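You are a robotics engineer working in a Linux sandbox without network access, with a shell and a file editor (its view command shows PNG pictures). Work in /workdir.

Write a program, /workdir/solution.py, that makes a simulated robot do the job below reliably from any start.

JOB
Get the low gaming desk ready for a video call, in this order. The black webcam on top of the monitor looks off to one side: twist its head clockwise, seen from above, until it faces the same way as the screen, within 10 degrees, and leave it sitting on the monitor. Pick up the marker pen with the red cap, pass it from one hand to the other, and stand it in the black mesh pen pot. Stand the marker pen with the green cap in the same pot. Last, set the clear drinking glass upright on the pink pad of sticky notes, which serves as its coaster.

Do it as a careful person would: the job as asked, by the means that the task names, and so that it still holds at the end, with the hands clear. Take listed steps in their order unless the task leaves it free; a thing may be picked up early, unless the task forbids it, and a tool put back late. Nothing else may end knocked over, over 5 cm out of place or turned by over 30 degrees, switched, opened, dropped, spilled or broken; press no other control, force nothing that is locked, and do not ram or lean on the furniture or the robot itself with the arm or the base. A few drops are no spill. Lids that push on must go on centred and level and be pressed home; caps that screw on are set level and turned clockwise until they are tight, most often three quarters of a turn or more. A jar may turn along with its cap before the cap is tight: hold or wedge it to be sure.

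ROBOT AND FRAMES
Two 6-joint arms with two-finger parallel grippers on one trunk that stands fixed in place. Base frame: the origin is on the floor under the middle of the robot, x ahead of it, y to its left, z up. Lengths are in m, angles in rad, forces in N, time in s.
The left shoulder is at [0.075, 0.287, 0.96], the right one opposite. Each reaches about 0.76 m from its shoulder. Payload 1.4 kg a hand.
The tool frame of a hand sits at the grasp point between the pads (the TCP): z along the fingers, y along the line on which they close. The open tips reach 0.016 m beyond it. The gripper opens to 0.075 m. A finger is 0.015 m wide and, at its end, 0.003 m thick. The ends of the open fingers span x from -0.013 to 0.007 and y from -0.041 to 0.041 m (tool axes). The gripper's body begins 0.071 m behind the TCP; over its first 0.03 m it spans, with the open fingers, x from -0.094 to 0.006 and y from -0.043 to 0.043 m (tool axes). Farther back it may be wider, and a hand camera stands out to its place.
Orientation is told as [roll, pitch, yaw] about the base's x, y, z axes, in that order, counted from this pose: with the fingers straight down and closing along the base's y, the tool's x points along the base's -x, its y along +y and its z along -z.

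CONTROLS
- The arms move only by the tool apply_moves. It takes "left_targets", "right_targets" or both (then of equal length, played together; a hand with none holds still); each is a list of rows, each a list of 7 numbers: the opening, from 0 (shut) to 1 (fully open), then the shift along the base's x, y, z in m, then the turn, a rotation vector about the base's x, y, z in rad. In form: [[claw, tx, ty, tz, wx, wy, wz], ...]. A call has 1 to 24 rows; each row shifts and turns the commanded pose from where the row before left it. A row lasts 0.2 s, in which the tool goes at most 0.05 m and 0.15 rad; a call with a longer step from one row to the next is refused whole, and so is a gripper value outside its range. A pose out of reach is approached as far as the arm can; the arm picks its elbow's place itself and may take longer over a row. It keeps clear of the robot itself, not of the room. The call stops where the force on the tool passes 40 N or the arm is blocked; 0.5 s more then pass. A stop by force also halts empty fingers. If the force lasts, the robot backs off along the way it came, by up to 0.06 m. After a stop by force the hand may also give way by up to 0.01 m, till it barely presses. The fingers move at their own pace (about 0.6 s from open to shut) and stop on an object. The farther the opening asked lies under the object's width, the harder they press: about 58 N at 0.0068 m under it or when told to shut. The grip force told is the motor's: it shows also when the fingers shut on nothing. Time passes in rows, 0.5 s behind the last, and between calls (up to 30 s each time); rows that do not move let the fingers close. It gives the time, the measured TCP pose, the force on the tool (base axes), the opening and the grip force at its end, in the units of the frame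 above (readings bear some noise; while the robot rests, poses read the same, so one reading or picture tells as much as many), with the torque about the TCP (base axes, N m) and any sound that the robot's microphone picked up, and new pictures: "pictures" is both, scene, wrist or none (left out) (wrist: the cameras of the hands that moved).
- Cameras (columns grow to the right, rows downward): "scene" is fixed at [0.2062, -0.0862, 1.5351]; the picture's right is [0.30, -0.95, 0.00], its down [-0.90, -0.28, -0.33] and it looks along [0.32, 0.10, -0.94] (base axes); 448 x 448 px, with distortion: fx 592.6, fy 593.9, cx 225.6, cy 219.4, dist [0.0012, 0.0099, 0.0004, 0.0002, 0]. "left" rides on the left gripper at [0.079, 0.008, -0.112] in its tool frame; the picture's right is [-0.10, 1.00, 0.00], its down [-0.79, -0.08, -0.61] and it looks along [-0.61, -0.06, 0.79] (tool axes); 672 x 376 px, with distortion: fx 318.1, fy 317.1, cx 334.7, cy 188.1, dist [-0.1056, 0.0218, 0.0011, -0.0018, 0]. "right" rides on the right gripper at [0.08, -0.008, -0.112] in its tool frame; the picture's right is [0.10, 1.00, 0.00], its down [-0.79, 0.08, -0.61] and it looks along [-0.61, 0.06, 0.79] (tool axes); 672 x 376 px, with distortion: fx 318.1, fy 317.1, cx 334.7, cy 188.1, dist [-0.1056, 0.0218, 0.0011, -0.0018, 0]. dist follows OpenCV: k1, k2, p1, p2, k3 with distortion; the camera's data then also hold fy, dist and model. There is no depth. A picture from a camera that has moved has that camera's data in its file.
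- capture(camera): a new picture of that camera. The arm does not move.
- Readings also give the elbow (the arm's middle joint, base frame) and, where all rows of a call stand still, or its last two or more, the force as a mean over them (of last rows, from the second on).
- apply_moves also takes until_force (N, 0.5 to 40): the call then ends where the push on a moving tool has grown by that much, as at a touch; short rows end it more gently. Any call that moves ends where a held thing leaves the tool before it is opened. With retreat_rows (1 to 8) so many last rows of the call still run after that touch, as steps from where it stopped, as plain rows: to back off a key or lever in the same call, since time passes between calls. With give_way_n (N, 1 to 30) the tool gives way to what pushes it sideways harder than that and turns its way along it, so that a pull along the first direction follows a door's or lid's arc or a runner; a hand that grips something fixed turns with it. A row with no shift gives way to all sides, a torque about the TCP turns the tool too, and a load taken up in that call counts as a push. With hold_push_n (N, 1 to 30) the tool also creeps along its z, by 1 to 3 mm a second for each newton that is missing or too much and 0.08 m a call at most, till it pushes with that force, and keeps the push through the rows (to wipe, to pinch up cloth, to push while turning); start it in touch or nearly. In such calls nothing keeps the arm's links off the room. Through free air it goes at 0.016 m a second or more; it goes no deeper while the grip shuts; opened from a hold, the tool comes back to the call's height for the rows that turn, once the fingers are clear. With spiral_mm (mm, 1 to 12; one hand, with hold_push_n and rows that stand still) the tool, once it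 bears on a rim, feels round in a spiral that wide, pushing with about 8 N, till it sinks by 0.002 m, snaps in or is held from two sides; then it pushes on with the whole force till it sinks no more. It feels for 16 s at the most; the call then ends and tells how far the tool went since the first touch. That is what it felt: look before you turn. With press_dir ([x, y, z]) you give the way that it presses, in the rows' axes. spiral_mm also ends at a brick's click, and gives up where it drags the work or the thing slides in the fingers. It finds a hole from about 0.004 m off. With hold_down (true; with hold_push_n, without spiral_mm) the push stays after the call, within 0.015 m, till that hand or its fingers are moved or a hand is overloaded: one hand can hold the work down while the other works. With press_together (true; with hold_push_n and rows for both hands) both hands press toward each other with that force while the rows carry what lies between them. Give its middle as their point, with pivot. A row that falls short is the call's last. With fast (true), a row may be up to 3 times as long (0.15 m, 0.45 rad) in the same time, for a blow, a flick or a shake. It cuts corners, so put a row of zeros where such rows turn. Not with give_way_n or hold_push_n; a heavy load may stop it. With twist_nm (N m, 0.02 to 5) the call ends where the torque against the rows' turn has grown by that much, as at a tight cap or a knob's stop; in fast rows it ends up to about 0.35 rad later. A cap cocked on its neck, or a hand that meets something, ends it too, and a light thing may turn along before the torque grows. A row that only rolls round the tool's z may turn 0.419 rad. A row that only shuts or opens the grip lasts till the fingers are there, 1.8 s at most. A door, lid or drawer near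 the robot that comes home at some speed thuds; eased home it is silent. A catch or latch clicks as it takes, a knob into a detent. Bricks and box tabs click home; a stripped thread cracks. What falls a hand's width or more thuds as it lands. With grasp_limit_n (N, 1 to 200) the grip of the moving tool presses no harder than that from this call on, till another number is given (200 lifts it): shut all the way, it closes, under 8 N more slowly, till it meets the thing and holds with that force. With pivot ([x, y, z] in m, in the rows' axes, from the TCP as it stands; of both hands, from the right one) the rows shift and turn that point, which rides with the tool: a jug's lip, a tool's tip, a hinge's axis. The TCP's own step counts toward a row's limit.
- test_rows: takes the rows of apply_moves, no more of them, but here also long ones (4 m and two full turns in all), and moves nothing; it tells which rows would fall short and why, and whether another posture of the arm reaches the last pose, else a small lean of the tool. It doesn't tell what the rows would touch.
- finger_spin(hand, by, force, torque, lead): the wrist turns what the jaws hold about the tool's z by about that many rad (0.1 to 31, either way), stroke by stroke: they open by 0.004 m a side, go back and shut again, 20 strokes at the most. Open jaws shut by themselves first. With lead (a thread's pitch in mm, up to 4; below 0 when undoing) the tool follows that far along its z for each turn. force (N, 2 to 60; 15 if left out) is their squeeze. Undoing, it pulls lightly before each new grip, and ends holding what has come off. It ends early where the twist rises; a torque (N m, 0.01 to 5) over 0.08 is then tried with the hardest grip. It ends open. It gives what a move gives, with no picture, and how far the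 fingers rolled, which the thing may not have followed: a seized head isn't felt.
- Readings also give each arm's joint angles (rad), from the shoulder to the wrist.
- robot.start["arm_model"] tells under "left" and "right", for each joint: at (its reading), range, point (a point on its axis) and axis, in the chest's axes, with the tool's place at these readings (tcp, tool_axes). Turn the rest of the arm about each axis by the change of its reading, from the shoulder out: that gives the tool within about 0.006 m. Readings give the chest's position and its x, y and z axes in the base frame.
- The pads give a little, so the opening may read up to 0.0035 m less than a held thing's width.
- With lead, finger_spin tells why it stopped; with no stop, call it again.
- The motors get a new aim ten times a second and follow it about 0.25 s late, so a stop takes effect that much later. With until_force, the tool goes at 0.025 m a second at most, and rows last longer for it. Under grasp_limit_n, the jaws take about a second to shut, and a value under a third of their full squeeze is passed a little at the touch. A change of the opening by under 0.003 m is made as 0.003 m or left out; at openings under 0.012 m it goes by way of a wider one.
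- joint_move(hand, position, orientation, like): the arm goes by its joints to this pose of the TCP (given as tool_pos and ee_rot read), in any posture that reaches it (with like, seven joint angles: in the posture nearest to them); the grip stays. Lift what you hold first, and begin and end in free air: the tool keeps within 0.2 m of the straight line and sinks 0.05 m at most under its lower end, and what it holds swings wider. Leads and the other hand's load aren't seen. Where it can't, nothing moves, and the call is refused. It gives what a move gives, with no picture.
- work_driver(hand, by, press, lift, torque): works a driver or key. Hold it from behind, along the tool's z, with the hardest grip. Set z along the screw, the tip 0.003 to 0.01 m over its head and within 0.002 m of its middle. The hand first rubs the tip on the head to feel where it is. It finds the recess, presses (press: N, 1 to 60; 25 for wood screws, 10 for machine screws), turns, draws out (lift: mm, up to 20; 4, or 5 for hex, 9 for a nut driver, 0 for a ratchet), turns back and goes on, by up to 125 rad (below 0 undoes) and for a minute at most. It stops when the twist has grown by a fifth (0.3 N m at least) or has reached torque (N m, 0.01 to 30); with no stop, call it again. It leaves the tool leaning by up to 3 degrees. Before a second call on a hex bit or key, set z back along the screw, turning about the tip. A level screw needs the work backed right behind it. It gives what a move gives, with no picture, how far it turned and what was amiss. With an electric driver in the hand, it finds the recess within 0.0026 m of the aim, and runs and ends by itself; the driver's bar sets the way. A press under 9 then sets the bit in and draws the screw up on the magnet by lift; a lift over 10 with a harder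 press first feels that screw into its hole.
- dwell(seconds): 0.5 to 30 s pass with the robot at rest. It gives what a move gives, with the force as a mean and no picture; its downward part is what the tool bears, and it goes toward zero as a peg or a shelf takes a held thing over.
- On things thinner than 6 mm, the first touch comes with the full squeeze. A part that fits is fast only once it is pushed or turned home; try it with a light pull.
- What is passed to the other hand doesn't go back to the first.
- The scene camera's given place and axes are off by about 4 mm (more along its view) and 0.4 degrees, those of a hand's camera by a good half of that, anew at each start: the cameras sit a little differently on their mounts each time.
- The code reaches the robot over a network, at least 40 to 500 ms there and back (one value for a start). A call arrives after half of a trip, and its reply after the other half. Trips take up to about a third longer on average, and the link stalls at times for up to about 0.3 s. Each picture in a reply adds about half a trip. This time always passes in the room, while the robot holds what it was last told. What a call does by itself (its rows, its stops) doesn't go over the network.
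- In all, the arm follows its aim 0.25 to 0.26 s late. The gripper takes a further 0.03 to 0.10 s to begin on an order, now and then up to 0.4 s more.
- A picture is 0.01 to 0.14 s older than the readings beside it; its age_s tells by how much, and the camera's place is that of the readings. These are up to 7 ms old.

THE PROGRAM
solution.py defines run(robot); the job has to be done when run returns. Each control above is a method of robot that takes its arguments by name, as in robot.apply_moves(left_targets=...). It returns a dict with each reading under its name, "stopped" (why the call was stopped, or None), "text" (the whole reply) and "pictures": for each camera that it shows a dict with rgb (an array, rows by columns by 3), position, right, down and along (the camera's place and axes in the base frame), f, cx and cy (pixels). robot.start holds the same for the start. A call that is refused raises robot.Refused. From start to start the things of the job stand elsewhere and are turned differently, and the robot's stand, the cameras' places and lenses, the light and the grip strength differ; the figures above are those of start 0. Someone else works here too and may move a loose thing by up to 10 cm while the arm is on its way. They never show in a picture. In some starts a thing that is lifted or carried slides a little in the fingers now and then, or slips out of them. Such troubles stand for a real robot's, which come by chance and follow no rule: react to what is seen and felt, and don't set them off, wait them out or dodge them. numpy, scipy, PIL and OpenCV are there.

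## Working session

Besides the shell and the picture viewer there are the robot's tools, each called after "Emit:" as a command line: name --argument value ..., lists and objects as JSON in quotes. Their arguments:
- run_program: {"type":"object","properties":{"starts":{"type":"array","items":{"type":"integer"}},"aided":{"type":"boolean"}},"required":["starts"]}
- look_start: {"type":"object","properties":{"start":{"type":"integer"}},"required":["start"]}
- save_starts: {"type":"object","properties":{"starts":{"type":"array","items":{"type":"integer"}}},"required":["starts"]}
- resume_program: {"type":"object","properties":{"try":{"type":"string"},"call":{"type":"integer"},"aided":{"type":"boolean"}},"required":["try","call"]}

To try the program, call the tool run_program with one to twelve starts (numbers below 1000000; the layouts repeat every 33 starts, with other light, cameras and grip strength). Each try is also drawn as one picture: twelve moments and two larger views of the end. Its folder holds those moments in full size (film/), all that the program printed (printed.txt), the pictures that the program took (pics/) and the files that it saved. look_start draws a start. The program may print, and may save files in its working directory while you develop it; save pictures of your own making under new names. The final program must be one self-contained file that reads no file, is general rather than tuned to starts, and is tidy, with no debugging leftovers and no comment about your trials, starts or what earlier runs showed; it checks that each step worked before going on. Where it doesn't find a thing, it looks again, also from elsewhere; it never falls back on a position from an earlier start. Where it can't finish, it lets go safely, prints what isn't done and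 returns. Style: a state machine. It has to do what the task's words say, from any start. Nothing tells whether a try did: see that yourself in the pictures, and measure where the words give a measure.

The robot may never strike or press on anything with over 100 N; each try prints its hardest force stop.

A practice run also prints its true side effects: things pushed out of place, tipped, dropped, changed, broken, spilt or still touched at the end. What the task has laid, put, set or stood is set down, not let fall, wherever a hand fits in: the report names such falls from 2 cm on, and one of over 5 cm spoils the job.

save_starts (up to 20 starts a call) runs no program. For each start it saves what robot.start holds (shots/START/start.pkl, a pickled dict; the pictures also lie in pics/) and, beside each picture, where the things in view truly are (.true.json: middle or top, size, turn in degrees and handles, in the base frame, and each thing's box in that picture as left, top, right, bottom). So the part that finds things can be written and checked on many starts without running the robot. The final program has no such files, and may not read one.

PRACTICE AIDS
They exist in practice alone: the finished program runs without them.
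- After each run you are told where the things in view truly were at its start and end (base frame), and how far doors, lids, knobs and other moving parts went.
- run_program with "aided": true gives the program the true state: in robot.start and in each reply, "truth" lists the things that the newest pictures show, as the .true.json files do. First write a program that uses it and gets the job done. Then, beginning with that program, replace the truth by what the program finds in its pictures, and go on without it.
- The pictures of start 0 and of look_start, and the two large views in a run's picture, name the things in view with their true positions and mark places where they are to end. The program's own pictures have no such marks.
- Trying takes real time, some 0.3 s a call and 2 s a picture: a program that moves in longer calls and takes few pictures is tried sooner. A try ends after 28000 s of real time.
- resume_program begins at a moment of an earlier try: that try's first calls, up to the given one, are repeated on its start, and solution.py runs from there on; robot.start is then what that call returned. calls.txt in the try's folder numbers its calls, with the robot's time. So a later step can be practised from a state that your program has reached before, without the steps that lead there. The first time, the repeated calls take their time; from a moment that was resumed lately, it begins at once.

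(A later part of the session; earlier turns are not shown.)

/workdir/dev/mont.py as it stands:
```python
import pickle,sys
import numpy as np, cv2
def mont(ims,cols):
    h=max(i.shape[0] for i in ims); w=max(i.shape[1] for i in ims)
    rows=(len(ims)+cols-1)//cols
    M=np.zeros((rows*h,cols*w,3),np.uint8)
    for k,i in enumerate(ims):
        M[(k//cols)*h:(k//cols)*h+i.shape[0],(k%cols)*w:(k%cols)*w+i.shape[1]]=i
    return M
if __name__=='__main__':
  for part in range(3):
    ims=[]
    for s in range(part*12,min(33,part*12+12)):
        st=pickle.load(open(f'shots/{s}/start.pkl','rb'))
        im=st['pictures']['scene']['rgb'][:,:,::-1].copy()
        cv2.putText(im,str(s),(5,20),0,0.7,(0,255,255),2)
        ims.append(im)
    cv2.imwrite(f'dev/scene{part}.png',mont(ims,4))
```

View /workdir/dev/scene0.png

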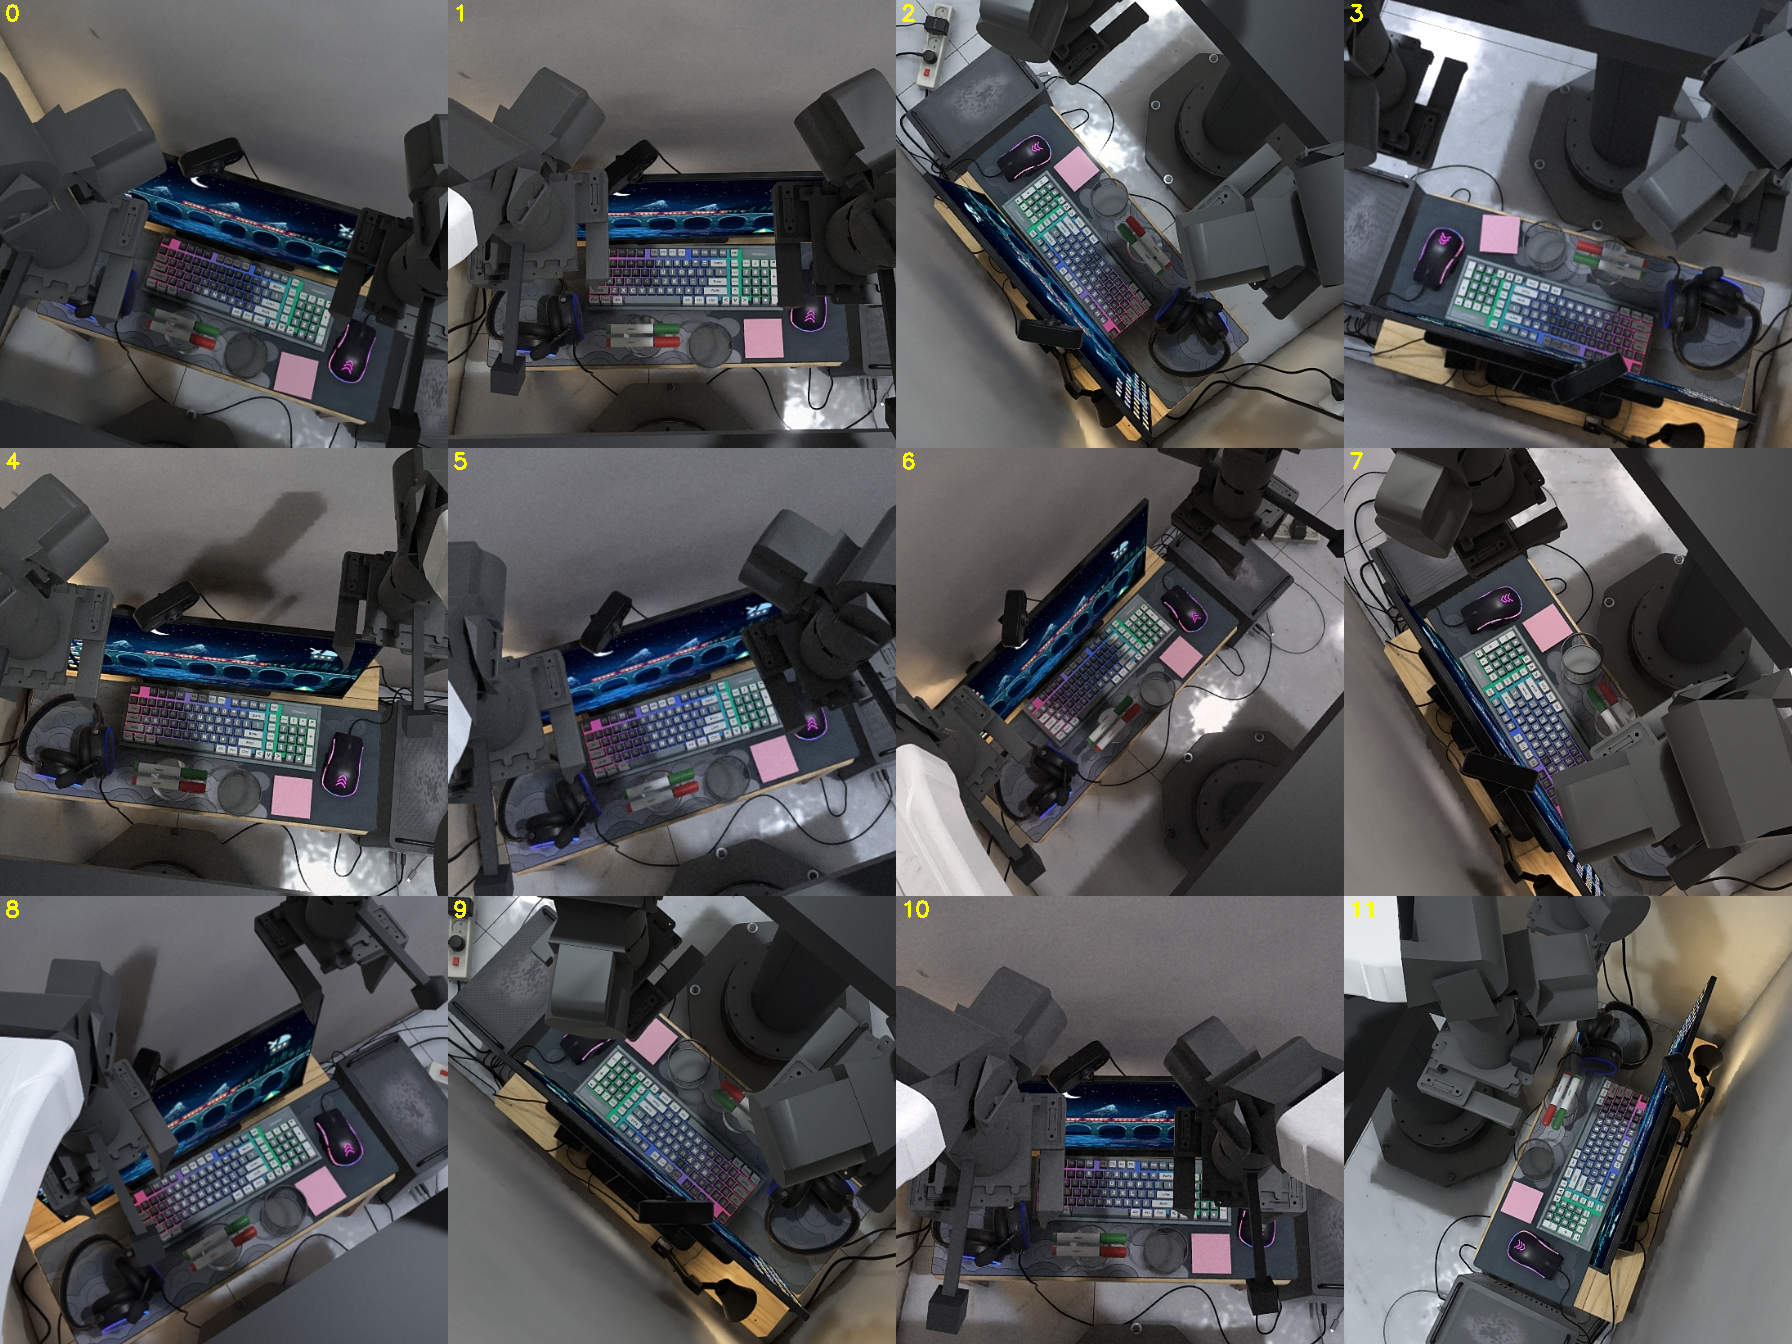

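View /workdir/dev/scene1.png

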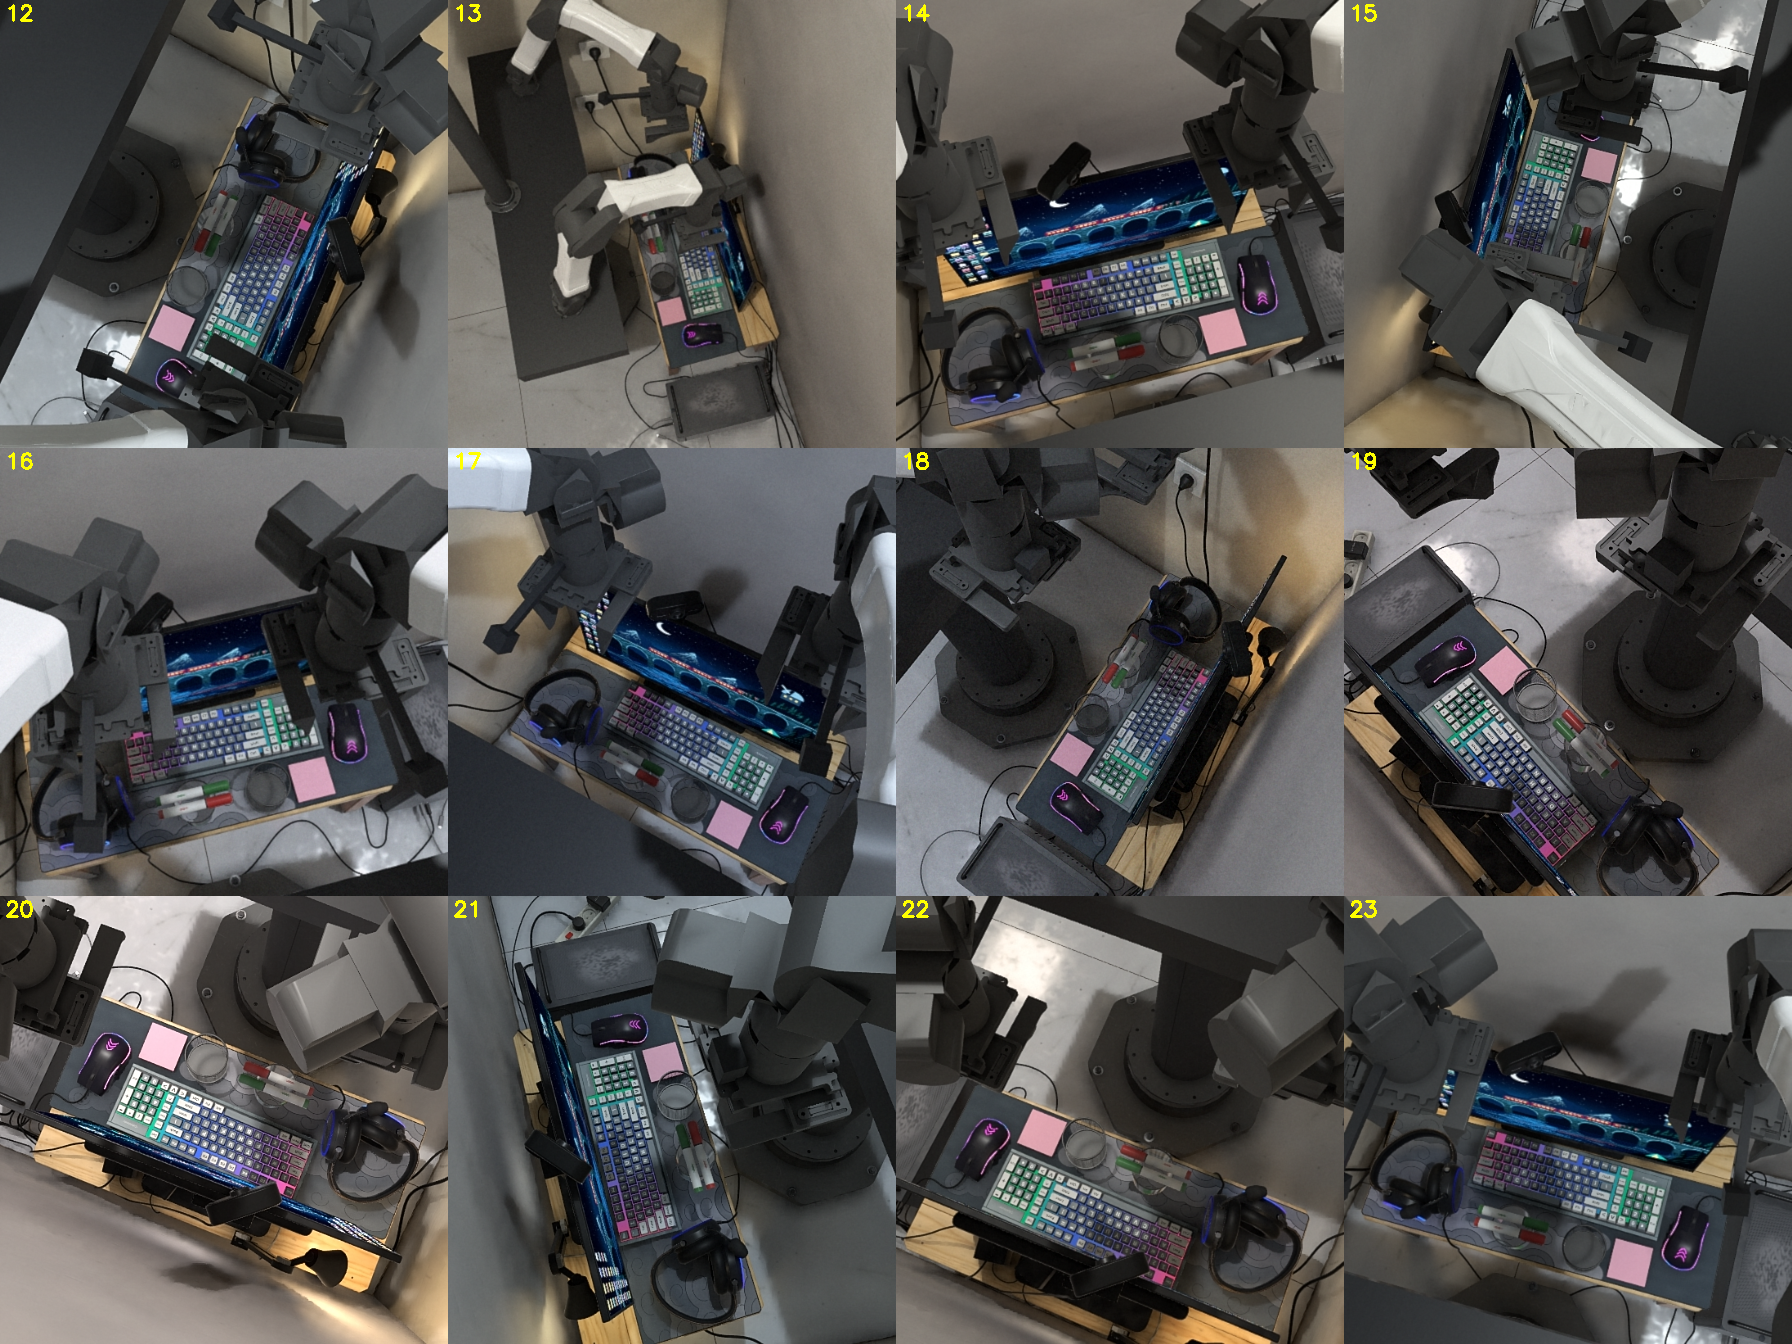

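```bash
cd /workdir; cat > dev/kin.py <<'E'
import pickle, numpy as np
from scipy.spatial.transform import Rotation as Rot
from scipy.optimize import least_squares
R0=np.diag([-1.,1,-1])
def rpy2R(r): return Rot.from_euler('xyz',r).as_matrix()@R0
def rv(v): return Rot.from_rotvec(v).as_matrix()
class Arm:
    def __init__(s,m,chest=(0,0,0.96)):
        s.at=np.array(m['at']); s.rng=np.array(m['range']); s.pt=np.array(m['point'])+chest
        s.ax=np.array(m['axis']); s.tcp=np.array(m['tcp'])+chest
        U,_,V=np.linalg.svd(np.array(m['tool_axes']).T); s.R=U@V
        s.idx=[0,1,3,4,5,6]
        for i in s.idx: s.ax[i]/=np.linalg.norm(s.ax[i])
    def fk(s,q,full=False):
        R=np.eye(3); t=np.zeros(3); P=[];A=[]
        for i in s.idx:
            P.append(R@s.pt[i]+t); A.append(R@s.ax[i])
            Ri=rv(s.ax[i]*(q[i]-s.at[i]))
            t=t+R@(s.pt[i]-Ri@s.pt[i]); R=R@Ri
        if full: return R@s.tcp+t,R@s.R,np.array(P),np.array(A)
        return R@s.tcp+t,R@s.R
    def ik(s,p,R,q0=None,it=60):
        q=(s.at if q0 is None else np.array(q0)).copy()
        for k in range(it):
            pp,RR,P,A=s.fk(q,True)
            e=np.r_[p-pp,0.3*Rot.from_matrix(R@RR.T).as_rotvec()]
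            if np.linalg.norm(e)<1e-5: break
            J=np.r_[np.cross(A,pp-P).T,0.3*A.T]
            dq=J.T@np.linalg.solve(J@J.T+1e-4*np.eye(6),e)
            dq*=min(1,0.3/np.abs(dq).max())
            q[s.idx]+=dq; q=np.clip(q,s.rng[:,0],s.rng[:,1])
        return q,np.linalg.norm(e)
    def margin(s,q):
        return np.minimum(q-s.rng[:,0],s.rng[:,1]-q)[s.idx]
def pose(yaw,tilt=0,side=0):
    "yaw deg about z, tilt outward about tool y"
    return rv([0,0,np.radians(yaw)])@rv([0,-np.radians(tilt),0])@rv([np.radians(side),0,0])@R0
def load(s=0):
    st=pickle.load(open(f'/workdir/shots/{s}/start.pkl','rb'))
    return st,Arm(st['arm_model']['left']),Arm(st['arm_model']['right'])
if __name__=='__main__':
    np.set_printoptions(precision=3,suppress=True,linewidth=160)
    st,L,Rr=load(0)
    for s in range(1,6):
        t,_,_=load(s)
        for a,n in ((L,'left'),(Rr,'right')):
            p,R=a.fk(np.array(t[n+'_joint angles']))
            print(s,n,p-t[n+'_tool_pos'],Rot.from_matrix(R@rpy2R(t[n+'_ee_rot']).T).as_rotvec())
    p,R,P,A=L.fk(np.array([0,0,0,1.57,0,1.57,0]),True); print(p,R,P,A,sep='\n')
    print('pen pick left')
    for x,y in ((0.293,-0.01),(0.293,0.09),(0.367,0.04),(0.417,0.09),(0.417,-0.01)):
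        for tilt in (-20,0,15,30,45,60):
            q,e=L.ik(np.array([x,y+0.02,0.409]),pose(-90,tilt))
            print(x,y,tilt,q,round(e,4))
    print('pot right')
    for x,y in ((0.29,-0.15),(0.29,-0.04),(0.35,-0.1),(0.395,-0.035)):
      for yaw in (45,90):
        for tilt in (-20,0,20,45):
            q,e=Rr.ik(np.array([x,y,0.435]),pose(yaw,tilt))
            print(x,y,yaw,tilt,q,round(e,4))
    print('webcam')
    for x,y in ((0.513,-0.004),(0.513,0.096),(0.613,0.096)):
      for yaw in (40,0):
        for tilt in (0,20):
            q,e=L.ik(np.array([x,y,0.745]),pose(yaw-90,tilt))
            q2,e2=Rr.ik(np.array([x,y,0.745]),pose(yaw+90,tilt))
            print(x,y,yaw,tilt,q,round(e,4),q2,round(e2,4))
E
python3 dev/kin.py
```

```text
1 left [ 0.  0. -0.] [0.001 0.001 0.   ]
1 right [ 0. -0.  0.] [-0.     0.     0.002]
2 left [-0.  0. -0.] [-0.001  0.     0.   ]
2 right [ 0.  0. -0.] [-0. -0.  0.]
3 left [-0.  0.  0.] [0.001 0.002 0.001]
3 right [0. 0. 0.] [-0.001  0.     0.   ]
4 left [-0.  0.  0.] [-0.     0.001  0.   ]
4 right [-0.  0. -0.] [-0.     0.001  0.001]
5 left [-0.  0. -0.] [0.001 0.002 0.   ]
5 right [ 0.  0. -0.] [0.001 0.001 0.002]
[0.565 0.3   1.24 ]
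[[ 0.001  0.001  1.   ]
 [-0.     1.    -0.001]
 [-1.    -0.     0.001]]
[[0.06  0.3   0.919]
 [0.08  0.3   0.96 ]
 [0.08  0.3   1.224]
 [0.325 0.3   1.284]
 [0.399 0.3   1.324]
 [0.434 0.3   1.284]]
[[ 0.     0.    -1.   ]
 [-0.     1.     0.   ]
 [-0.     1.    -0.   ]
 [-0.     1.    -0.   ]
 [-0.001 -0.     1.   ]
 [-1.     0.001 -0.001]]
pen pick left
0.293 -0.01 -20 [ 1.029  1.962  0.     0.446  0.847  1.746 -0.522] 0.1375
0.293 -0.01 0 [ 0.962  1.976  0.     0.794  0.371  1.571 -0.609] 0.0
0.293 -0.01 15 [ 0.893  1.831  0.     1.222 -0.117  1.408 -0.661] 0.0
0.293 -0.01 30 [ 0.81   1.827  0.     1.419 -0.5    1.219 -0.689] 0.0
0.293 -0.01 45 [ 0.718  1.912  0.     1.47  -0.822  1.009 -0.681] 0.0
0.293 -0.01 60 [ 0.625  2.059  0.     1.381 -1.1    0.792 -0.607] 0.0066
0.293 0.09 -20 [ 0.891  2.059  0.     0.71   0.626  1.787 -0.65 ] 0.0148
0.293 0.09 0 [ 0.787  1.817  0.     1.348 -0.023  1.571 -0.783] 0.0
0.293 0.09 15 [ 0.683  1.777  0.     1.567 -0.369  1.369 -0.871] 0.0
0.293 0.09 30 [ 0.556  1.812  0.     1.663 -0.629  1.132 -0.948] 0.0
0.293 0.09 45 [ 0.418  1.899  0.     1.652 -0.796  0.868 -1.01 ] 0.0
0.293 0.09 60 [ 0.284  2.023  0.     1.546 -0.879  0.589 -1.043] 0.0
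0.367 0.04 -20 [ 0.833  1.973  0.     0.379  0.849  1.801 -0.716] 0.1593
0.367 0.04 0 [ 0.746  2.031  0.     0.654  0.456  1.571 -0.824] 0.0
0.367 0.04 15 [ 0.662  1.865  0.     1.088  0.025  1.365 -0.892] 0.0
0.367 0.04 30 [ 0.566  1.844  0.     1.265 -0.268  1.135 -0.938] 0.0
0.367 0.04 45 [ 0.464  1.904  0.     1.304 -0.487  0.886 -0.955] 0.0
0.367 0.04 60 [ 0.367  2.029  0.     1.22  -0.664  0.629 -0.916] 0.0
0.417 0.09 -20 [ 0.678  1.978  0.     0.37   0.817  1.838 -0.872] 0.1647
0.417 0.09 0 [ 0.58   2.059  0.     0.507  0.542  1.571 -0.991] 0.0241
0.417 0.09 15 [ 0.488  1.906  0.     0.953  0.157  1.34  -1.069] 0.0
0.417 0.09 30 [ 0.386  1.88   0.     1.101 -0.054  1.089 -1.133] 0.0
0.417 0.09 45 [ 0.282  1.933  0.     1.104 -0.167  0.824 -1.182] 0.0
0.417 0.09 60 [ 0.188  2.054  0.     0.976 -0.201  0.553 -1.207] 0.0
0.417 -0.01 -20 [ 0.825  2.059  0.     0.123  0.988  1.797 -0.736] 0.1209
0.417 -0.01 0 [ 0.751  1.953  0.     0.489  0.567  1.568 -0.824] 0.0982
0.417 -0.01 15 [ 0.681  2.059  0.     0.157  0.575  1.369 -0.872] 0.0783
0.417 -0.01 30 [ 0.601  2.013  0.     0.724  0.089  1.146 -0.901] 0.0
0.417 -0.01 45 [ 0.518  2.019  0.     0.866 -0.203  0.909 -0.892] 0.0
0.417 -0.01 60 [ 0.44   2.059  0.     0.819 -0.443  0.67  -0.816] 0.0529
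pot right
0.29 -0.15 45 -20 [ 0.632  1.955  0.     0.879  0.653  1.623 -0.144] 0.0
0.29 -0.15 45 0 [ 0.606  1.704  0.     1.534 -0.097  1.571 -0.179] 0.0
0.29 -0.15 45 20 [ 0.566  1.708  0.     1.861 -0.769  1.496 -0.207] 0.0
0.29 -0.15 45 45 [ 0.484  1.971  0.     1.922 -1.514  1.36  -0.216] 0.0
0.29 -0.15 90 -20 [ 0.823  1.857  0.     1.185  0.361  1.805 -0.716] 0.0
0.29 -0.15 90 0 [ 0.701  1.697  0.     1.61  -0.165  1.571 -0.87 ] 0.0
0.29 -0.15 90 20 [ 0.529  1.686  0.     1.812 -0.538  1.271 -1.014] 0.0
0.29 -0.15 90 45 [ 0.269  1.797  0.     1.816 -0.731  0.821 -1.199] 0.0
0.29 -0.04 45 -20 [0.833 2.011 0.    0.512 0.889 1.555 0.046] 0.0906
0.29 -0.04 45 0 [0.84  1.799 0.    1.115 0.228 1.571 0.054] 0.0
0.29 -0.04 45 20 [ 0.849  1.696  0.     1.589 -0.492  1.593  0.06 ] 0.0
0.29 -0.04 45 45 [ 0.867  1.878  0.     1.757 -1.277  1.628  0.058] 0.0
0.29 -0.04 90 -20 [ 1.     2.059  0.     0.104  1.074  1.757 -0.543] 0.1553
0.29 -0.04 90 0 [ 0.923  1.778  0.     1.184  0.18   1.571 -0.648] 0.0
0.29 -0.04 90 20 [ 0.816  1.694  0.     1.551 -0.362  1.334 -0.724] 0.0
0.29 -0.04 90 45 [ 0.646  1.808  0.     1.68  -0.888  0.971 -0.753] 0.0
0.35 -0.1 45 -20 [ 0.643  1.972  0.     0.413  0.959  1.619 -0.135] 0.1172
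0.35 -0.1 45 0 [ 0.624  1.809  0.     1.081  0.251  1.571 -0.162] 0.0
0.35 -0.1 45 20 [ 0.595  1.698  0.     1.563 -0.463  1.506 -0.179] 0.0
0.35 -0.1 45 45 [ 0.545  1.868  0.     1.739 -1.236  1.402 -0.171] 0.0
0.35 -0.1 90 -20 [ 0.799  2.059  0.     0.351  0.885  1.811 -0.741] 0.069
0.35 -0.1 90 0 [ 0.699  1.774  0.     1.199  0.169  1.571 -0.871] 0.0
0.35 -0.1 90 20 [ 0.567  1.698  0.     1.495 -0.243  1.278 -0.976] 0.0
0.35 -0.1 90 45 [ 0.373  1.779  0.     1.572 -0.559  0.852 -1.065] 0.0
0.395 -0.035 45 -20 [ 0.691  2.059  0.     0.176  1.087  1.602 -0.092] 0.0898
0.395 -0.035 45 0 [ 0.68   2.016  0.     0.406  0.673  1.571 -0.105] 0.0997
0.395 -0.035 45 20 [ 0.665  1.786  0.     1.15  -0.142  1.53  -0.113] 0.0
0.395 -0.035 45 45 [ 0.64   1.847  0.     1.474 -0.96   1.468 -0.103] 0.0
0.395 -0.035 90 -20 [ 0.824  2.059  0.     0.204  0.971  1.799 -0.737] 0.0716
0.395 -0.035 90 0 [ 0.745  2.059  0.     0.261  0.738  1.571 -0.826] 0.0579
0.395 -0.035 90 20 [ 0.64   1.81   0.     1.051  0.066  1.293 -0.901] 0.0
0.395 -0.035 90 45 [ 0.49   1.831  0.     1.258 -0.386  0.897 -0.925] 0.0
webcam
0.513 -0.004 40 0 [ 0.612  1.616  0.     0.049  1.439  1.571 -0.263] 0.0459 [ 0.66   1.522  0.     0.24   1.376  1.571 -1.609] 0.0016
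0.513 -0.004 40 20 [ 0.583  1.187  0.     0.916  0.703  1.473 -0.273] 0.0 [ 0.551  1.586  0.     0.09   1.509  1.226 -1.726] 0.0114
0.513 -0.004 0 0 [ 0.655  1.477  0.     0.335  1.305  1.571 -0.919] 0.0328 [ 0.644  1.603  0.     0.078  1.44   1.571 -0.93 ] 0.0277
0.513 -0.004 0 20 [ 0.567  1.298  0.     0.68   0.97   1.278 -0.975] 0.0 [ 0.554  1.265  0.     0.748  0.939  1.276 -0.988] 0.0
0.513 0.096 40 0 [ 0.459  1.521  0.     0.241  1.377  1.571 -0.414] 0.001 [ 0.791  1.6    0.     0.091  1.406  1.571 -1.486] 0.0604
0.513 0.096 40 20 [ 0.409  0.977  0.     1.335  0.515  1.417 -0.439] 0.0 [ 0.694  1.46   0.     0.358  1.277  1.223 -1.567] 0.0584
0.513 0.096 0 0 [ 0.501  1.254  0.     0.785  1.103  1.571 -1.07 ] 0.0 [ 0.771  1.626  0.     0.035  1.411  1.571 -0.808] 0.0826
0.513 0.096 0 20 [ 0.394  1.053  0.     1.17   0.779  1.249 -1.154] 0.0 [ 0.699  1.565  0.     0.15   1.168  1.307 -0.837] 0.0355
0.613 0.096 40 0 [ 0.389  1.608  0.     0.07   1.402  1.571 -0.489] 0.081 [ 0.686  1.633  0.     0.035  1.374  1.569 -1.588] 0.123
0.613 0.096 40 20 [ 0.34   1.461  0.     0.364  1.001  1.396 -0.505] 0.0175 [ 0.601  1.602  0.     0.079  1.389  1.224 -1.636] 0.1291
0.613 0.096 0 0 [ 0.422  1.479  0.     0.335  1.278  1.571 -1.157] 0.0624 [ 0.671  1.629  0.     0.035  1.359  1.568 -0.894] 0.148
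0.613 0.096 0 20 [ 0.329  1.579  0.     0.114  1.303  1.242 -1.217] 0.0362 [ 0.604  1.629  0.     0.035  1.183  1.289 -0.921] 0.1037
```

```bash
cd /workdir; cat > dev/base.py <<'E'
import pickle, numpy as np, time
from scipy.spatial.transform import Rotation as Rot
np.set_printoptions(precision=4,suppress=True,linewidth=160)
R0=np.diag([-1.,1,-1])
def rpy2R(r): return Rot.from_euler('xyz',r).as_matrix()@R0
def rv(v): return Rot.from_rotvec(v).as_matrix()
def lg(R): return Rot.from_matrix(R).as_rotvec()
def pose(yaw,tilt=0,side=0):
    return rv([0,0,np.radians(yaw)])@rv([0,-np.radians(tilt),0])@rv([np.radians(side),0,0])@R0
LOG=[]
class X:
    def __init__(s,robot):
        s.r=robot; s.last=robot.start; LOG.append(('start',robot.start))
        s.cmd={h:[np.array(s.last[h+'_tool_pos']),rpy2R(s.last[h+'_ee_rot'])] for h in('left','right')}
        s.claw={h:(1.0 if s.last[h+'_width']>0.07 else 0.) for h in('left','right')}
    def meas(s,h): return np.array(s.last[h+'_tool_pos']),rpy2R(s.last[h+'_ee_rot'])
    def sync(s,h): s.cmd[h]=list(s.meas(h))
    def show(s,h,tag=''):
        p,R=s.meas(h)
        print(f"{tag} t={s.last['clock']} {h} p={p} err={(p-s.cmd[h][0])*1000} rot={np.degrees(lg(R@s.cmd[h][1].T)).round(1)} F={s.last[h+'_wrist_force']} T={s.last[h+'_wrist_torque']} w={s.last[h+'_width']} g={s.last[h+'_gripper_force']} stop={s.last['stopped']}")
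    def go(s,h,p=None,R=None,claw=None,step=0.03,turn=0.12,pics=None,tag='',still=0,**kw):
        p0,Rr=s.cmd[h]
        p=p0 if p is None else np.array(p,float); R=Rr if R is None else R
        if claw is not None: s.claw[h]=claw
        d=p-p0; w=lg(R@Rr.T)
        n=max(1,int(np.ceil(max(np.linalg.norm(d)/step,np.linalg.norm(w)/turn))))
        rows=[[s.claw[h],*(d/n),*(w/n)]]*n+[[s.claw[h],0,0,0,0,0,0]]*still
        rows=[[float(x) for x in r] for r in rows]
        for i in range(0,len(rows),24):
            a=dict(kw); a[h+'_targets']=rows[i:i+24]
            if pics and i+24>=len(rows): a['pictures']=pics
            s.last=s.r.apply_moves(**a)
            if s.last['stopped']: break
        s.cmd[h]=[p,R]
        LOG.append((tag,s.last)); s.show(h,tag)
        return s.last
    def cap(s,cam,tag=''):
        r=s.r.capture(camera=cam); LOG.append((tag,r)); return r
    def save(s): pickle.dump(LOG,open('log.pkl','wb'))
E
cat > dev/e1.py <<'E'
def run(robot):
    x=X(robot)
    try:
        th={}
        for t in robot.start['truth'] if isinstance(robot.start['truth'],list) else []:
            print(t)
        print(type(robot.start['truth']))
        r=x.go('right',[0.30,-0.33,0.92],pose(0),tag='park')
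        print(r['text'])
        x.go('left',[0.30,0.25,0.92],pose(0),pics='both',tag='park')
        x.go('left',[0.45,0.046,0.86],pose(0,20),pics='wrist',tag='cam1')
        x.go('left',[0.50,0.046,0.81],pose(0,20),pics='both',tag='cam2')
        x.go('left',[0.54,0.08,0.82],pose(-50,30),pics='both',tag='cam3')
        x.go('left',[0.563,0.06,0.80],pose(-90,35),pics='both',tag='cam4')
        x.go('left',[0.40,0.1,0.80],pose(-90,20),tag='back')
        x.go('left',[0.355,0.08,0.56],pose(-90,15),pics='both',tag='pen1')
        x.go('left',[0.355,0.06,0.47],pose(-90,15),pics='both',tag='pen2')
        x.go('left',[0.343,0.06,0.45],pose(-90,30),claw=0.35,pics='both',tag='pen3')
        x.go('left',[0.343,0.06,0.45],pose(-90,30),claw=0.0,pics='wrist',tag='pen4',still=3)
        x.go('left',[0.343,0.12,0.65],pose(-90,30),claw=1.0,tag='up')
        x.go('right',[0.35,-0.2,0.6],pose(60,20),pics='both',tag='pot1')
        x.go('right',[0.35,-0.1,0.50],pose(60,20),pics='both',tag='pot2')
        x.go('right',[0.35,-0.2,0.42],pose(60,25),pics='both',tag='pad')
        print(x.last['text'])
    finally:
        x.save()
E
cat dev/base.py dev/e1.py > solution.py
```

```text
(no output)
```

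Emit:
run_program --starts '[0]' --aided true

```text
start 0: the program ran to its end; ended at 29 s after 15 calls; force stops 0; side effects: none; picture: runs/004_start0/film.png
truly, at the start (base frame, m): webcam head middle [0.563, 0.046, 0.739], turned to 40.0 degrees (shut -60.0, open 60.0); marker pen middle [0.343, 0.04, 0.409], turned -90.0 degrees; pen pot middle [0.348, -0.088, 0.357], turned -175.0 degrees; marker pen middle [0.367, 0.04, 0.409], turned -90.0 degrees; tumbler middle [0.355, 0.04, 0.354], turned -90.0 degrees; sticky notes middle [0.349, -0.195, 0.313], turned 93.0 degrees; webcam middle [0.569, 0.046, 0.695], turned -90.0 degrees
truly, at the end (base frame, m): webcam head middle [0.563, 0.046, 0.739], turned to 40.0 degrees (shut -60.0, open 60.0); marker pen middle [0.343, 0.04, 0.409], turned -90.0 degrees; pen pot middle [0.348, -0.088, 0.357], turned -175.0 degrees; marker pen middle [0.367, 0.04, 0.409], turned -90.0 degrees; tumbler middle [0.355, 0.04, 0.354], turned -90.0 degrees; sticky notes middle [0.349, -0.195, 0.313], turned 93.0 degrees; decimal key middle [0.427, -0.201, 0.332], slid to -0.0 (shut 0.0, open 0.004); keypad zero key middle [0.427, -0.182, 0.332], slid to -0.0 (shut 0.0, open 0.004); forward arrow key middle [0.428, -0.159, 0.332], slid to -0.0 (shut 0.0, open 0.004); keypad enter key middle [0.436, -0.219, 0.333], slid to -0.0 (shut 0.0, open 0.004); keypad three key middle [0.446, -0.201, 0.333], slid to -0.0 (shut 0.0, open 0.004); keypad two key middle [0.446, -0.182, 0.333], slid to -0.0 (shut 0.0, open 0.004); down arrow key middle [0.428, -0.14, 0.332], slid to -0.0 (shut 0.0, open 0.004); back mouse button middle [0.425, -0.26, 0.33], slid to -0.0 (shut 0.0, open 0.001); keypad one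 key middle [0.446, -0.164, 0.333], slid to -0.0 (shut 0.0, open 0.004); back arrow key middle [0.429, -0.122, 0.332], slid to -0.0 (shut 0.0, open 0.004)
truly, parts that move: webcam head turns from -60 (shut) to 60 (open) degrees: 40 at the start, 40 to 40 on the way, 40 at the end; monitor screen turns from -4 (shut) to 15 (open) degrees: -0 at the start, -0 to -0 on the way, -0 at the end; alt key slides from 0 (shut) to 4 (open) mm: -0 at the start, -0 to -0 on the way, -0 at the end; menu key slides from 0 (shut) to 4 (open) mm: -0 at the start, -0 to -0 on the way, -0 at the end; control key slides from 0 (shut) to 4 (open) mm: -0 at the start, -0 to -0 on the way, -0 at the end; letter x key slides from 0 (shut) to 4 (open) mm: -0 at the start, -0 to -0 on the way, -0 at the end; letter z key slides from 0 (shut) to 4 (open) mm: -0 at the start, -0 to -0 on the way, -0 at the end; letter c key slides from 0 (shut) to 4 (open) mm: -0 at the start, -0 to -0 on the way, -0 at the end
.1  0.3] F=[-11.1, 6.4, 0.0] T=[-0.03, -0.03, 0.05] w=0.0749 g=0.0 stop=None
cam3 t=9.6 left p=[0.5374 0.0794 0.8119] err=[-2.6 -0.6 -8.1] rot=[0.3 0.9 0.2] F=[-6.0, 1.3, -1.3] T=[0.01, -0.02, 0.09] w=0.0749 g=0.1 stop=None
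cam4 t=11.5 left p=[0.5641 0.059  0.8036] err=[ 1.1 -1.   3.6] rot=[ 0.4 -0.4  0.4] F=[-5.7, -0.1, -0.9] T=[-0.02, -0.05, 0.09] w=0.0749 g=0.1 stop=None
back t=13.3 left p=[0.3995 0.1024 0.7962] err=[-0.5  2.4 -3.8] rot=[0.3 0.6 0.2] F=[4.5, -0.8, -0.2] T=[0.03, 0.07, -0.05] w=0.0749 g=0.1 stop=None
pen1 t=15.7 left p=[0.3556 0.081  0.5632] err=[0.6 1.  3.2] rot=[-0.2  0.  -0.2] F=[-1.2, 2.0, 4.6] T=[0.0, 0.08, -0.04] w=0.0749 g=0.1 stop=None
pen2 t=17.2 left p=[0.3593 0.0578 0.4732] err=[ 4.3 -2.2  3.2] rot=[-0.6 -0.3 -0.1] F=[-2.1, 2.0, 5.1] T=[-0.03, 0.0, -0.07] w=0.0749 g=0.0 stop=None
pen3 t=18.4 left p=[0.3476 0.0554 0.453 ] err=[ 4.6 -4.6  3. ] rot=[-0.  -0.4  0.4] F=[0.7, -1.4, 1.5] T=[0.1, 0.0, 0.03] w=0.0258 g=0.0 stop=None
pen4 t=20.1 left p=[0.3478 0.0559 0.453 ] err=[ 4.8 -4.1  3. ] rot=[-0.1 -0.4 -0. ] F=[-0.1, -0.3, 1.8] T=[0.05, 0.0, 0.03] w=0.0 g=44.4 stop=None
up t=22.1 left p=[0.342  0.1202 0.646 ] err=[-1.   0.2 -4. ] rot=[ 0.3 -0.1  0.3] F=[1.0, -1.1, -3.7] T=[0.01, -0.1, 0.07] w=0.0749 g=0.0 stop=None
pot1 t=25.1 right p=[ 0.3499 -0.2018  0.6022] err=[-0.1 -1.8  2.2] rot=[-0.3 -0.3 -0.8] F=[-0.3, -0.9, 3.2] T=[-0.05, 0.06, -0.04] w=0.0749 g=0.0 stop=None
pot2 t=26.7 right p=[ 0.3536 -0.0961  0.5035] err=[3.6 3.9 3.5] rot=[ 0.6 -0.8 -0. ] F=[-0.6, -2.5, 4.0] T=[0.09, -0.04, 0.1] w=0.0749 g=0.0 stop=None
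pad t=28.4 right p=[ 0.354  -0.1975  0.4227] err=[4.  2.5 2.7] rot=[-0.5 -0.4 -0.3] F=[-0.6, 0.8, 3.0] T=[-0.11, 0.03, -0.06] w=0.0749 g=0.1 stop=None
clock: 28.4
left_tool_pos: [0.3412, 0.1208, 0.6461]
left_ee_rot: [0.0, -0.518, -1.566]
left_wrist_force: [0.1, -1.7, -2.1]
left_wrist_torque: [0.0, -0.03, 0.01]
left_width: 0.0749
left_gripper_force: 0.0
left_joint angles: [0.449, 0.887, 0.0, 2.217, -0.206, 1.11, -1.059]
left_elbow: [0.2621, 0.203, 1.127]
right_tool_pos: [0.354, -0.1975, 0.4227]
right_ee_rot: [-0.012, -0.433, 1.047]
right_wrist_force: [-0.6, 0.8, 3.0]
right_wrist_torque: [-0.11, 0.03, -0.06]
right_width: 0.0749
right_gripper_force: 0.1
right_joint angles: [0.272, 1.747, 0.0, 1.698, -0.632, 1.283, -0.723]
right_elbow: [0.3301, -0.2251, 0.914]
right joints allow a turn about the tool's z of: [2.967, -1.222]
chest position: [0.0, -0.0, 0.96]
chest axes: [[1.0, 0.0, 0.0], [0.0, 1.0, 0.0], [0.0, 0.0, 1.0]]
```

```bash
cd /workdir; ls -R runs/004_start0 | head -80; head -c 3500 runs/004_start0/printed.txt; cat runs/004_start0/calls.txt | head -20
```

```text
runs/004_start0:
calls.txt
film
film.png
log.pkl
pics
printed.txt
solution.py

runs/004_start0/film:
00_0s.png
01_4s.png
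02_7s.png
03_10s.png
04_11s.png
05_16s.png
06_17s.png
07_18s.png
08_25s.png
09_27s.png
10_28s.png
11_29s.png

runs/004_start0/pics:
000_left.json
000_left.png
000_right.json
000_right.png
000_scene.json
000_scene.png
002_left.json
002_left.png
002_scene.json
002_scene.png
003_left.json
003_left.png
004_left.json
004_left.png
004_scene.json
004_scene.png
005_left.json
005_left.png
005_scene.json
005_scene.png
006_left.json
006_left.png
006_scene.json
006_scene.png
008_left.json
008_left.png
008_scene.json
008_scene.png
009_left.json
009_left.png
009_scene.json
009_scene.png
010_left.json
010_left.png
010_scene.json
010_scene.png
011_left.json
011_left.png
013_right.json
013_right.png
013_scene.json
013_scene.png
014_right.json
014_right.png
014_scene.json
014_scene.png
015_right.json
015_right.png
015_scene.json
015_scene.png
{'name': 'webcam head', 'centre': [0.563, 0.046, 0.739], 'handles': [[0.563, 0.045, 0.745]], 'moves': 'turns', 'axis': [0.05, -0.01, 1.0], 'pivot': [0.561, 0.045, 0.72], 'now': 40.0, 'shut_open': [-60.0, 60.0]}
{'name': 'marker pen', 'centre': [0.343, 0.04, 0.409], 'size': [0.135, 0.02, 0.018], 'yaw': -90.0, 'tilt': 0, 'foot_top_z': [0.4, 0.418]}
{'name': 'pen pot', 'centre': [0.348, -0.088, 0.357], 'size': [0.08, 0.08, 0.098], 'yaw': -175.0, 'tilt': 0, 'foot_top_z': [0.308, 0.406]}
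{'name': 'marker pen', 'centre': [0.367, 0.04, 0.409], 'size': [0.135, 0.02, 0.018], 'yaw': -90.0, 'tilt': 0, 'foot_top_z': [0.4, 0.418]}
{'name': 'tumbler', 'centre': [0.355, 0.04, 0.354], 'size': [0.08, 0.078, 0.092], 'yaw': -90.0, 'tilt': 0, 'foot_top_z': [0.308, 0.4]}
{'name': 'sticky notes', 'centre': [0.349, -0.195, 0.313], 'size': [0.076, 0.076, 0.01], 'yaw': 93.0, 'tilt': 0, 'foot_top_z': [0.308, 0.318]}
{'name': 'webcam', 'centre': [0.569, 0.046, 0.695], 'size': [0.04, 0.044, 0.05], 'yaw': -90.0, 'tilt': 3, 'foot_top_z': [0.668, 0.721]}
<class 'list'>
park t=1.6 right p=[ 0.3018 -0.3299  0.9207] err=[1.8 0.1 0.7] rot=[-0.5  0.2 -0.1] F=[5.0, 0.7, 0.7] T=[-0.04, 0.04, -0.05] w=0.0749 g=0.2 stop=None
clock: 1.6
left_tool_pos: [0.2597, 0.0813, 1.0009]
left_ee_rot: [-0.009, 0.0, -0.004]
left_wrist_force: [-0.4, 0.4, -0.3]
left_wrist_torque: [0.0, -0.02, 0.02]
left_width: 0.0749
left_gripper_force: 0.1
left_joint angles: [0.728, 0.209, 0.0, 1.511, 1.415, 1.564, 0.724]
left_elbow: [0.1162, 0.25, 1.218]
right_tool_pos: [0.3018, -0.3299, 0.9207]
right_ee_rot: [-0.009, 0.003, -0.002]
right_wrist_force: [5.0, 0.7, 0.7]
right_wrist_torque: [-0.04, 0.04, -0.05]
right_width: 0.0749
right_gripper_force: 0.2
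right_joint angles: [-0.099, 0.089, 0.0, 1.97, 1.084, 1.58, -0.098]
right_elbow: [0.1031, -0.304, 1.223]
right joints allow a turn about the tool's z of: [2.269, -2.094]
chest position: [0.0, -0.0, 0.96]
chest axes: [[1.0, 0.0, 0.0], [0.0, 1.0, 0.0], [0.0, 0.0, 1.0]]
park t=3.5 left p=[0.3004 0.2492 0.9219] err=[ 0.4 -0.8  1.9] rot=[-0.1 -0.3 -0. ] F=[1.9, -0.8, 1.6] T=[0.0, 0.05, 0.02] w=0.0749 g=0.1 stop=None
cam1 t=6.0 left p=[0.45   0.0476 0.863 ] err=[0.  1.6 3. ] rot=[-0.3  0.1 -0.1] F=[-6.9, 6.2, -1.5] T=[-0.05, -0.01, -0.07] w=0.0749 g=0.0 stop=None
cam2 t=7.3 left p=[0.499  0.0457 0.8127] err=[-1.  -0.3  2.7] rot=[ 0.2 -0.1  0.3] F=[-11.1, 6.4, 0.0] T=[-0.03, -0.03, 0.05] w=0.0749 g=0.0 stop=None
cam3 t=9.6 left p=[0.5374 0.0794 0.8119] err=[-2.6 -0.6 -8.1] rot=[0.3 0.9 0.2] F=[-6.0, 1.3, -1.3] T=[0.01, -0.02, 0.09] w=0.0749 g=0.1 stop=None
cam4 t=11.5 left p=[0.5641 0.059  0.8036] err=[ 1.1 -1.   3.6] rot=[ 0.4 -0.4  0.4] F=[-5.7, -0.1, -0.9] T=[-0.02, -0.05, 0.09] w=0.0749 g=0.1 stop=None
back t=13.3 left p=[0.3995 0.1024 0.7962] err=[-0.5  2.4 -3.8] rot=[0.3 0.6 0.2] F=[4.5, -0.8, -0.2] T=[0.03, 0.07, -0.05] w=0.0749 g=0.1 stop=None
pen1 t=15.7 left p=[0.3556 0.081  0.5632] err=[0.6 1.  3.2] rot=[-0.2  0.  -0.2] F=[-1.2, 2.0, 4.6] T=[0.0, 0.08, -0.04] w=0.0749 g=0.1 stop=None
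pen2 t=17.2 left p=[0.3593 0.0578 0.4732] err=[ 4.3 -2.2  3.2] rot=[-0.6 -0.3 -0.1] F=[-2.1, 2.0, 5.1] T=[-0.03, 0.0, -0.07] w=0.0749 g=0.0 stop=None
pen3 t=18.4 left p=[0.3476 0.0554 0.453 ] err=[ 4.6 -4.6  3. ] rot=[-0.  -0.4  0.4] F=[0.7, -1.4, 1.5] T=[0.1, 0.0, 0.03] w=0.0258 g=0.0 stop=None
pen4 t=20.1 left p=[0.3478 0.0559 0.453 ] err=[ 4.8 -4.1  3. ] rot=[-0.1 -0.4 -0. ] F=[-0.1, -0.3, 1.8] T=[0.05, 0.0, 0.03] w=0.0 g=44.4 stop=None
up t=22.1 left p=[0.342  0.1202 0.6461 1.6 s apply_moves
2 3.5 s apply_moves
3 6.0 s apply_moves
4 7.3 s apply_moves
5 9.6 s apply_moves
6 11.5 s apply_moves
7 13.3 s apply_moves
8 15.7 s apply_moves
9 17.2 s apply_moves
10 18.4 s apply_moves
11 20.1 s apply_moves
12 22.1 s apply_moves
13 25.1 s apply_moves
14 26.7 s apply_moves
15 28.4 s apply_moves
```

View /workdir/runs/004_start0/film.png

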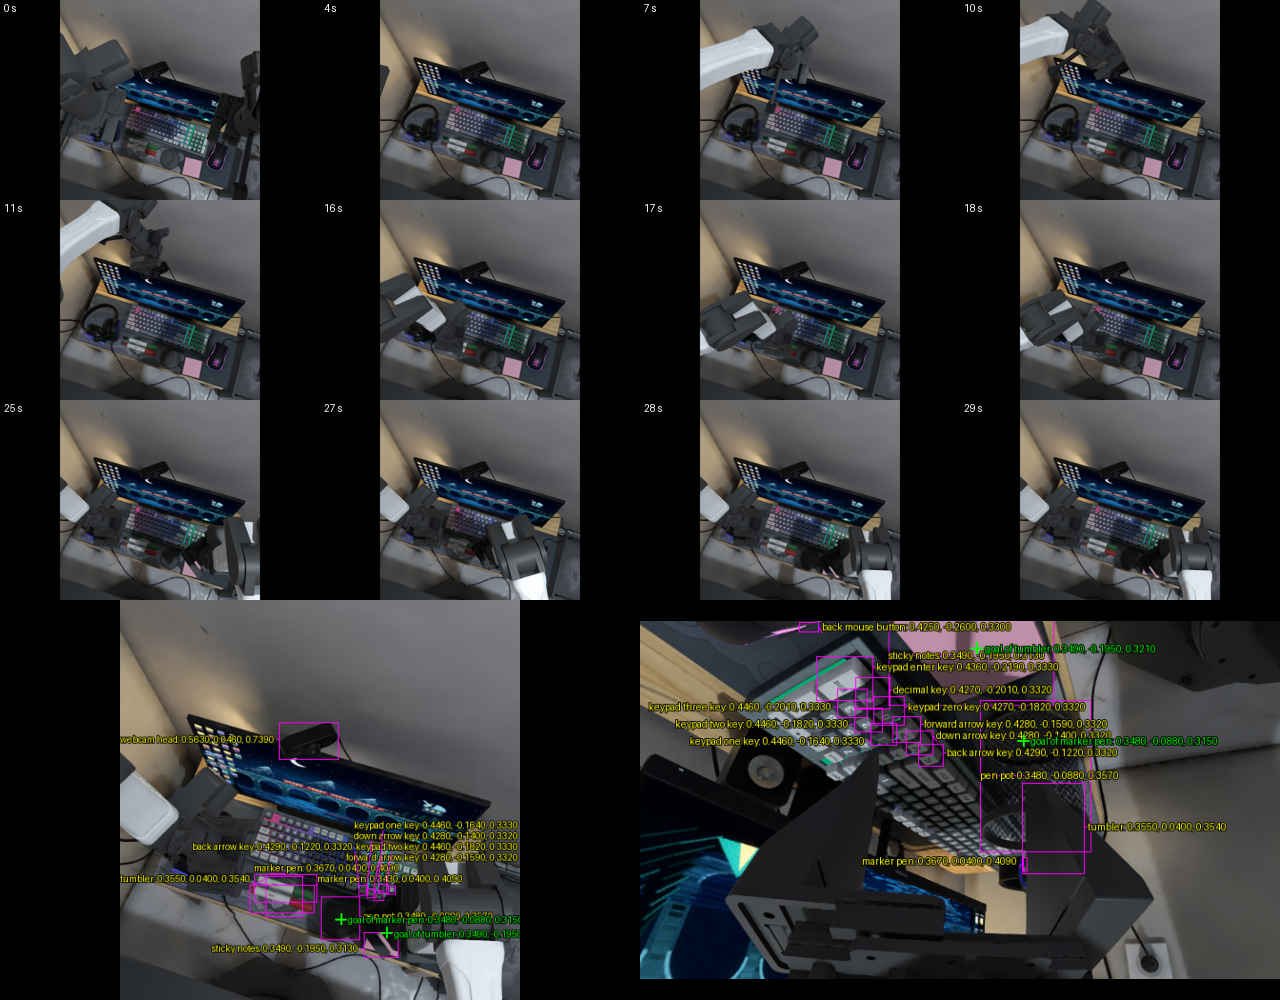

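```bash
cd /workdir; cat > dev/m.py <<'E'
import sys,cv2,numpy as np
sys.path.insert(0,'/workdir/dev')
from mont import mont
# usage: m.py out cols scale gamma files...
out,cols,sc,g=sys.argv[1],int(sys.argv[2]),float(sys.argv[3]),float(sys.argv[4])
ims=[]
for f in sys.argv[5:]:
    im=cv2.imread(f); im=(255*(im/255.)**g).astype(np.uint8)
    im=cv2.resize(im,None,fx=sc,fy=sc,interpolation=cv2.INTER_CUBIC if sc>1 else cv2.INTER_AREA)
    cv2.putText(im,'/'.join(f.split('/')[-3::2]),(5,15),0,0.5,(0,255,255),1); ims.append(im)
cv2.imwrite(out,mont(ims,cols))
E
P=runs/004_start0/pics; python3 dev/m.py dev/a.png 2 1 0.7 $P/003_left.png $P/004_left.png $P/005_left.png $P/006_left.png $P/008_left.png $P/009_left.png;  python3 dev/m.py dev/b.png 2 1 0.7 $P/010_left.png $P/011_left.png $P/013_right.png $P/014_right.png $P/015_right.png $P/002_left.png
```

```text
(no output)
```

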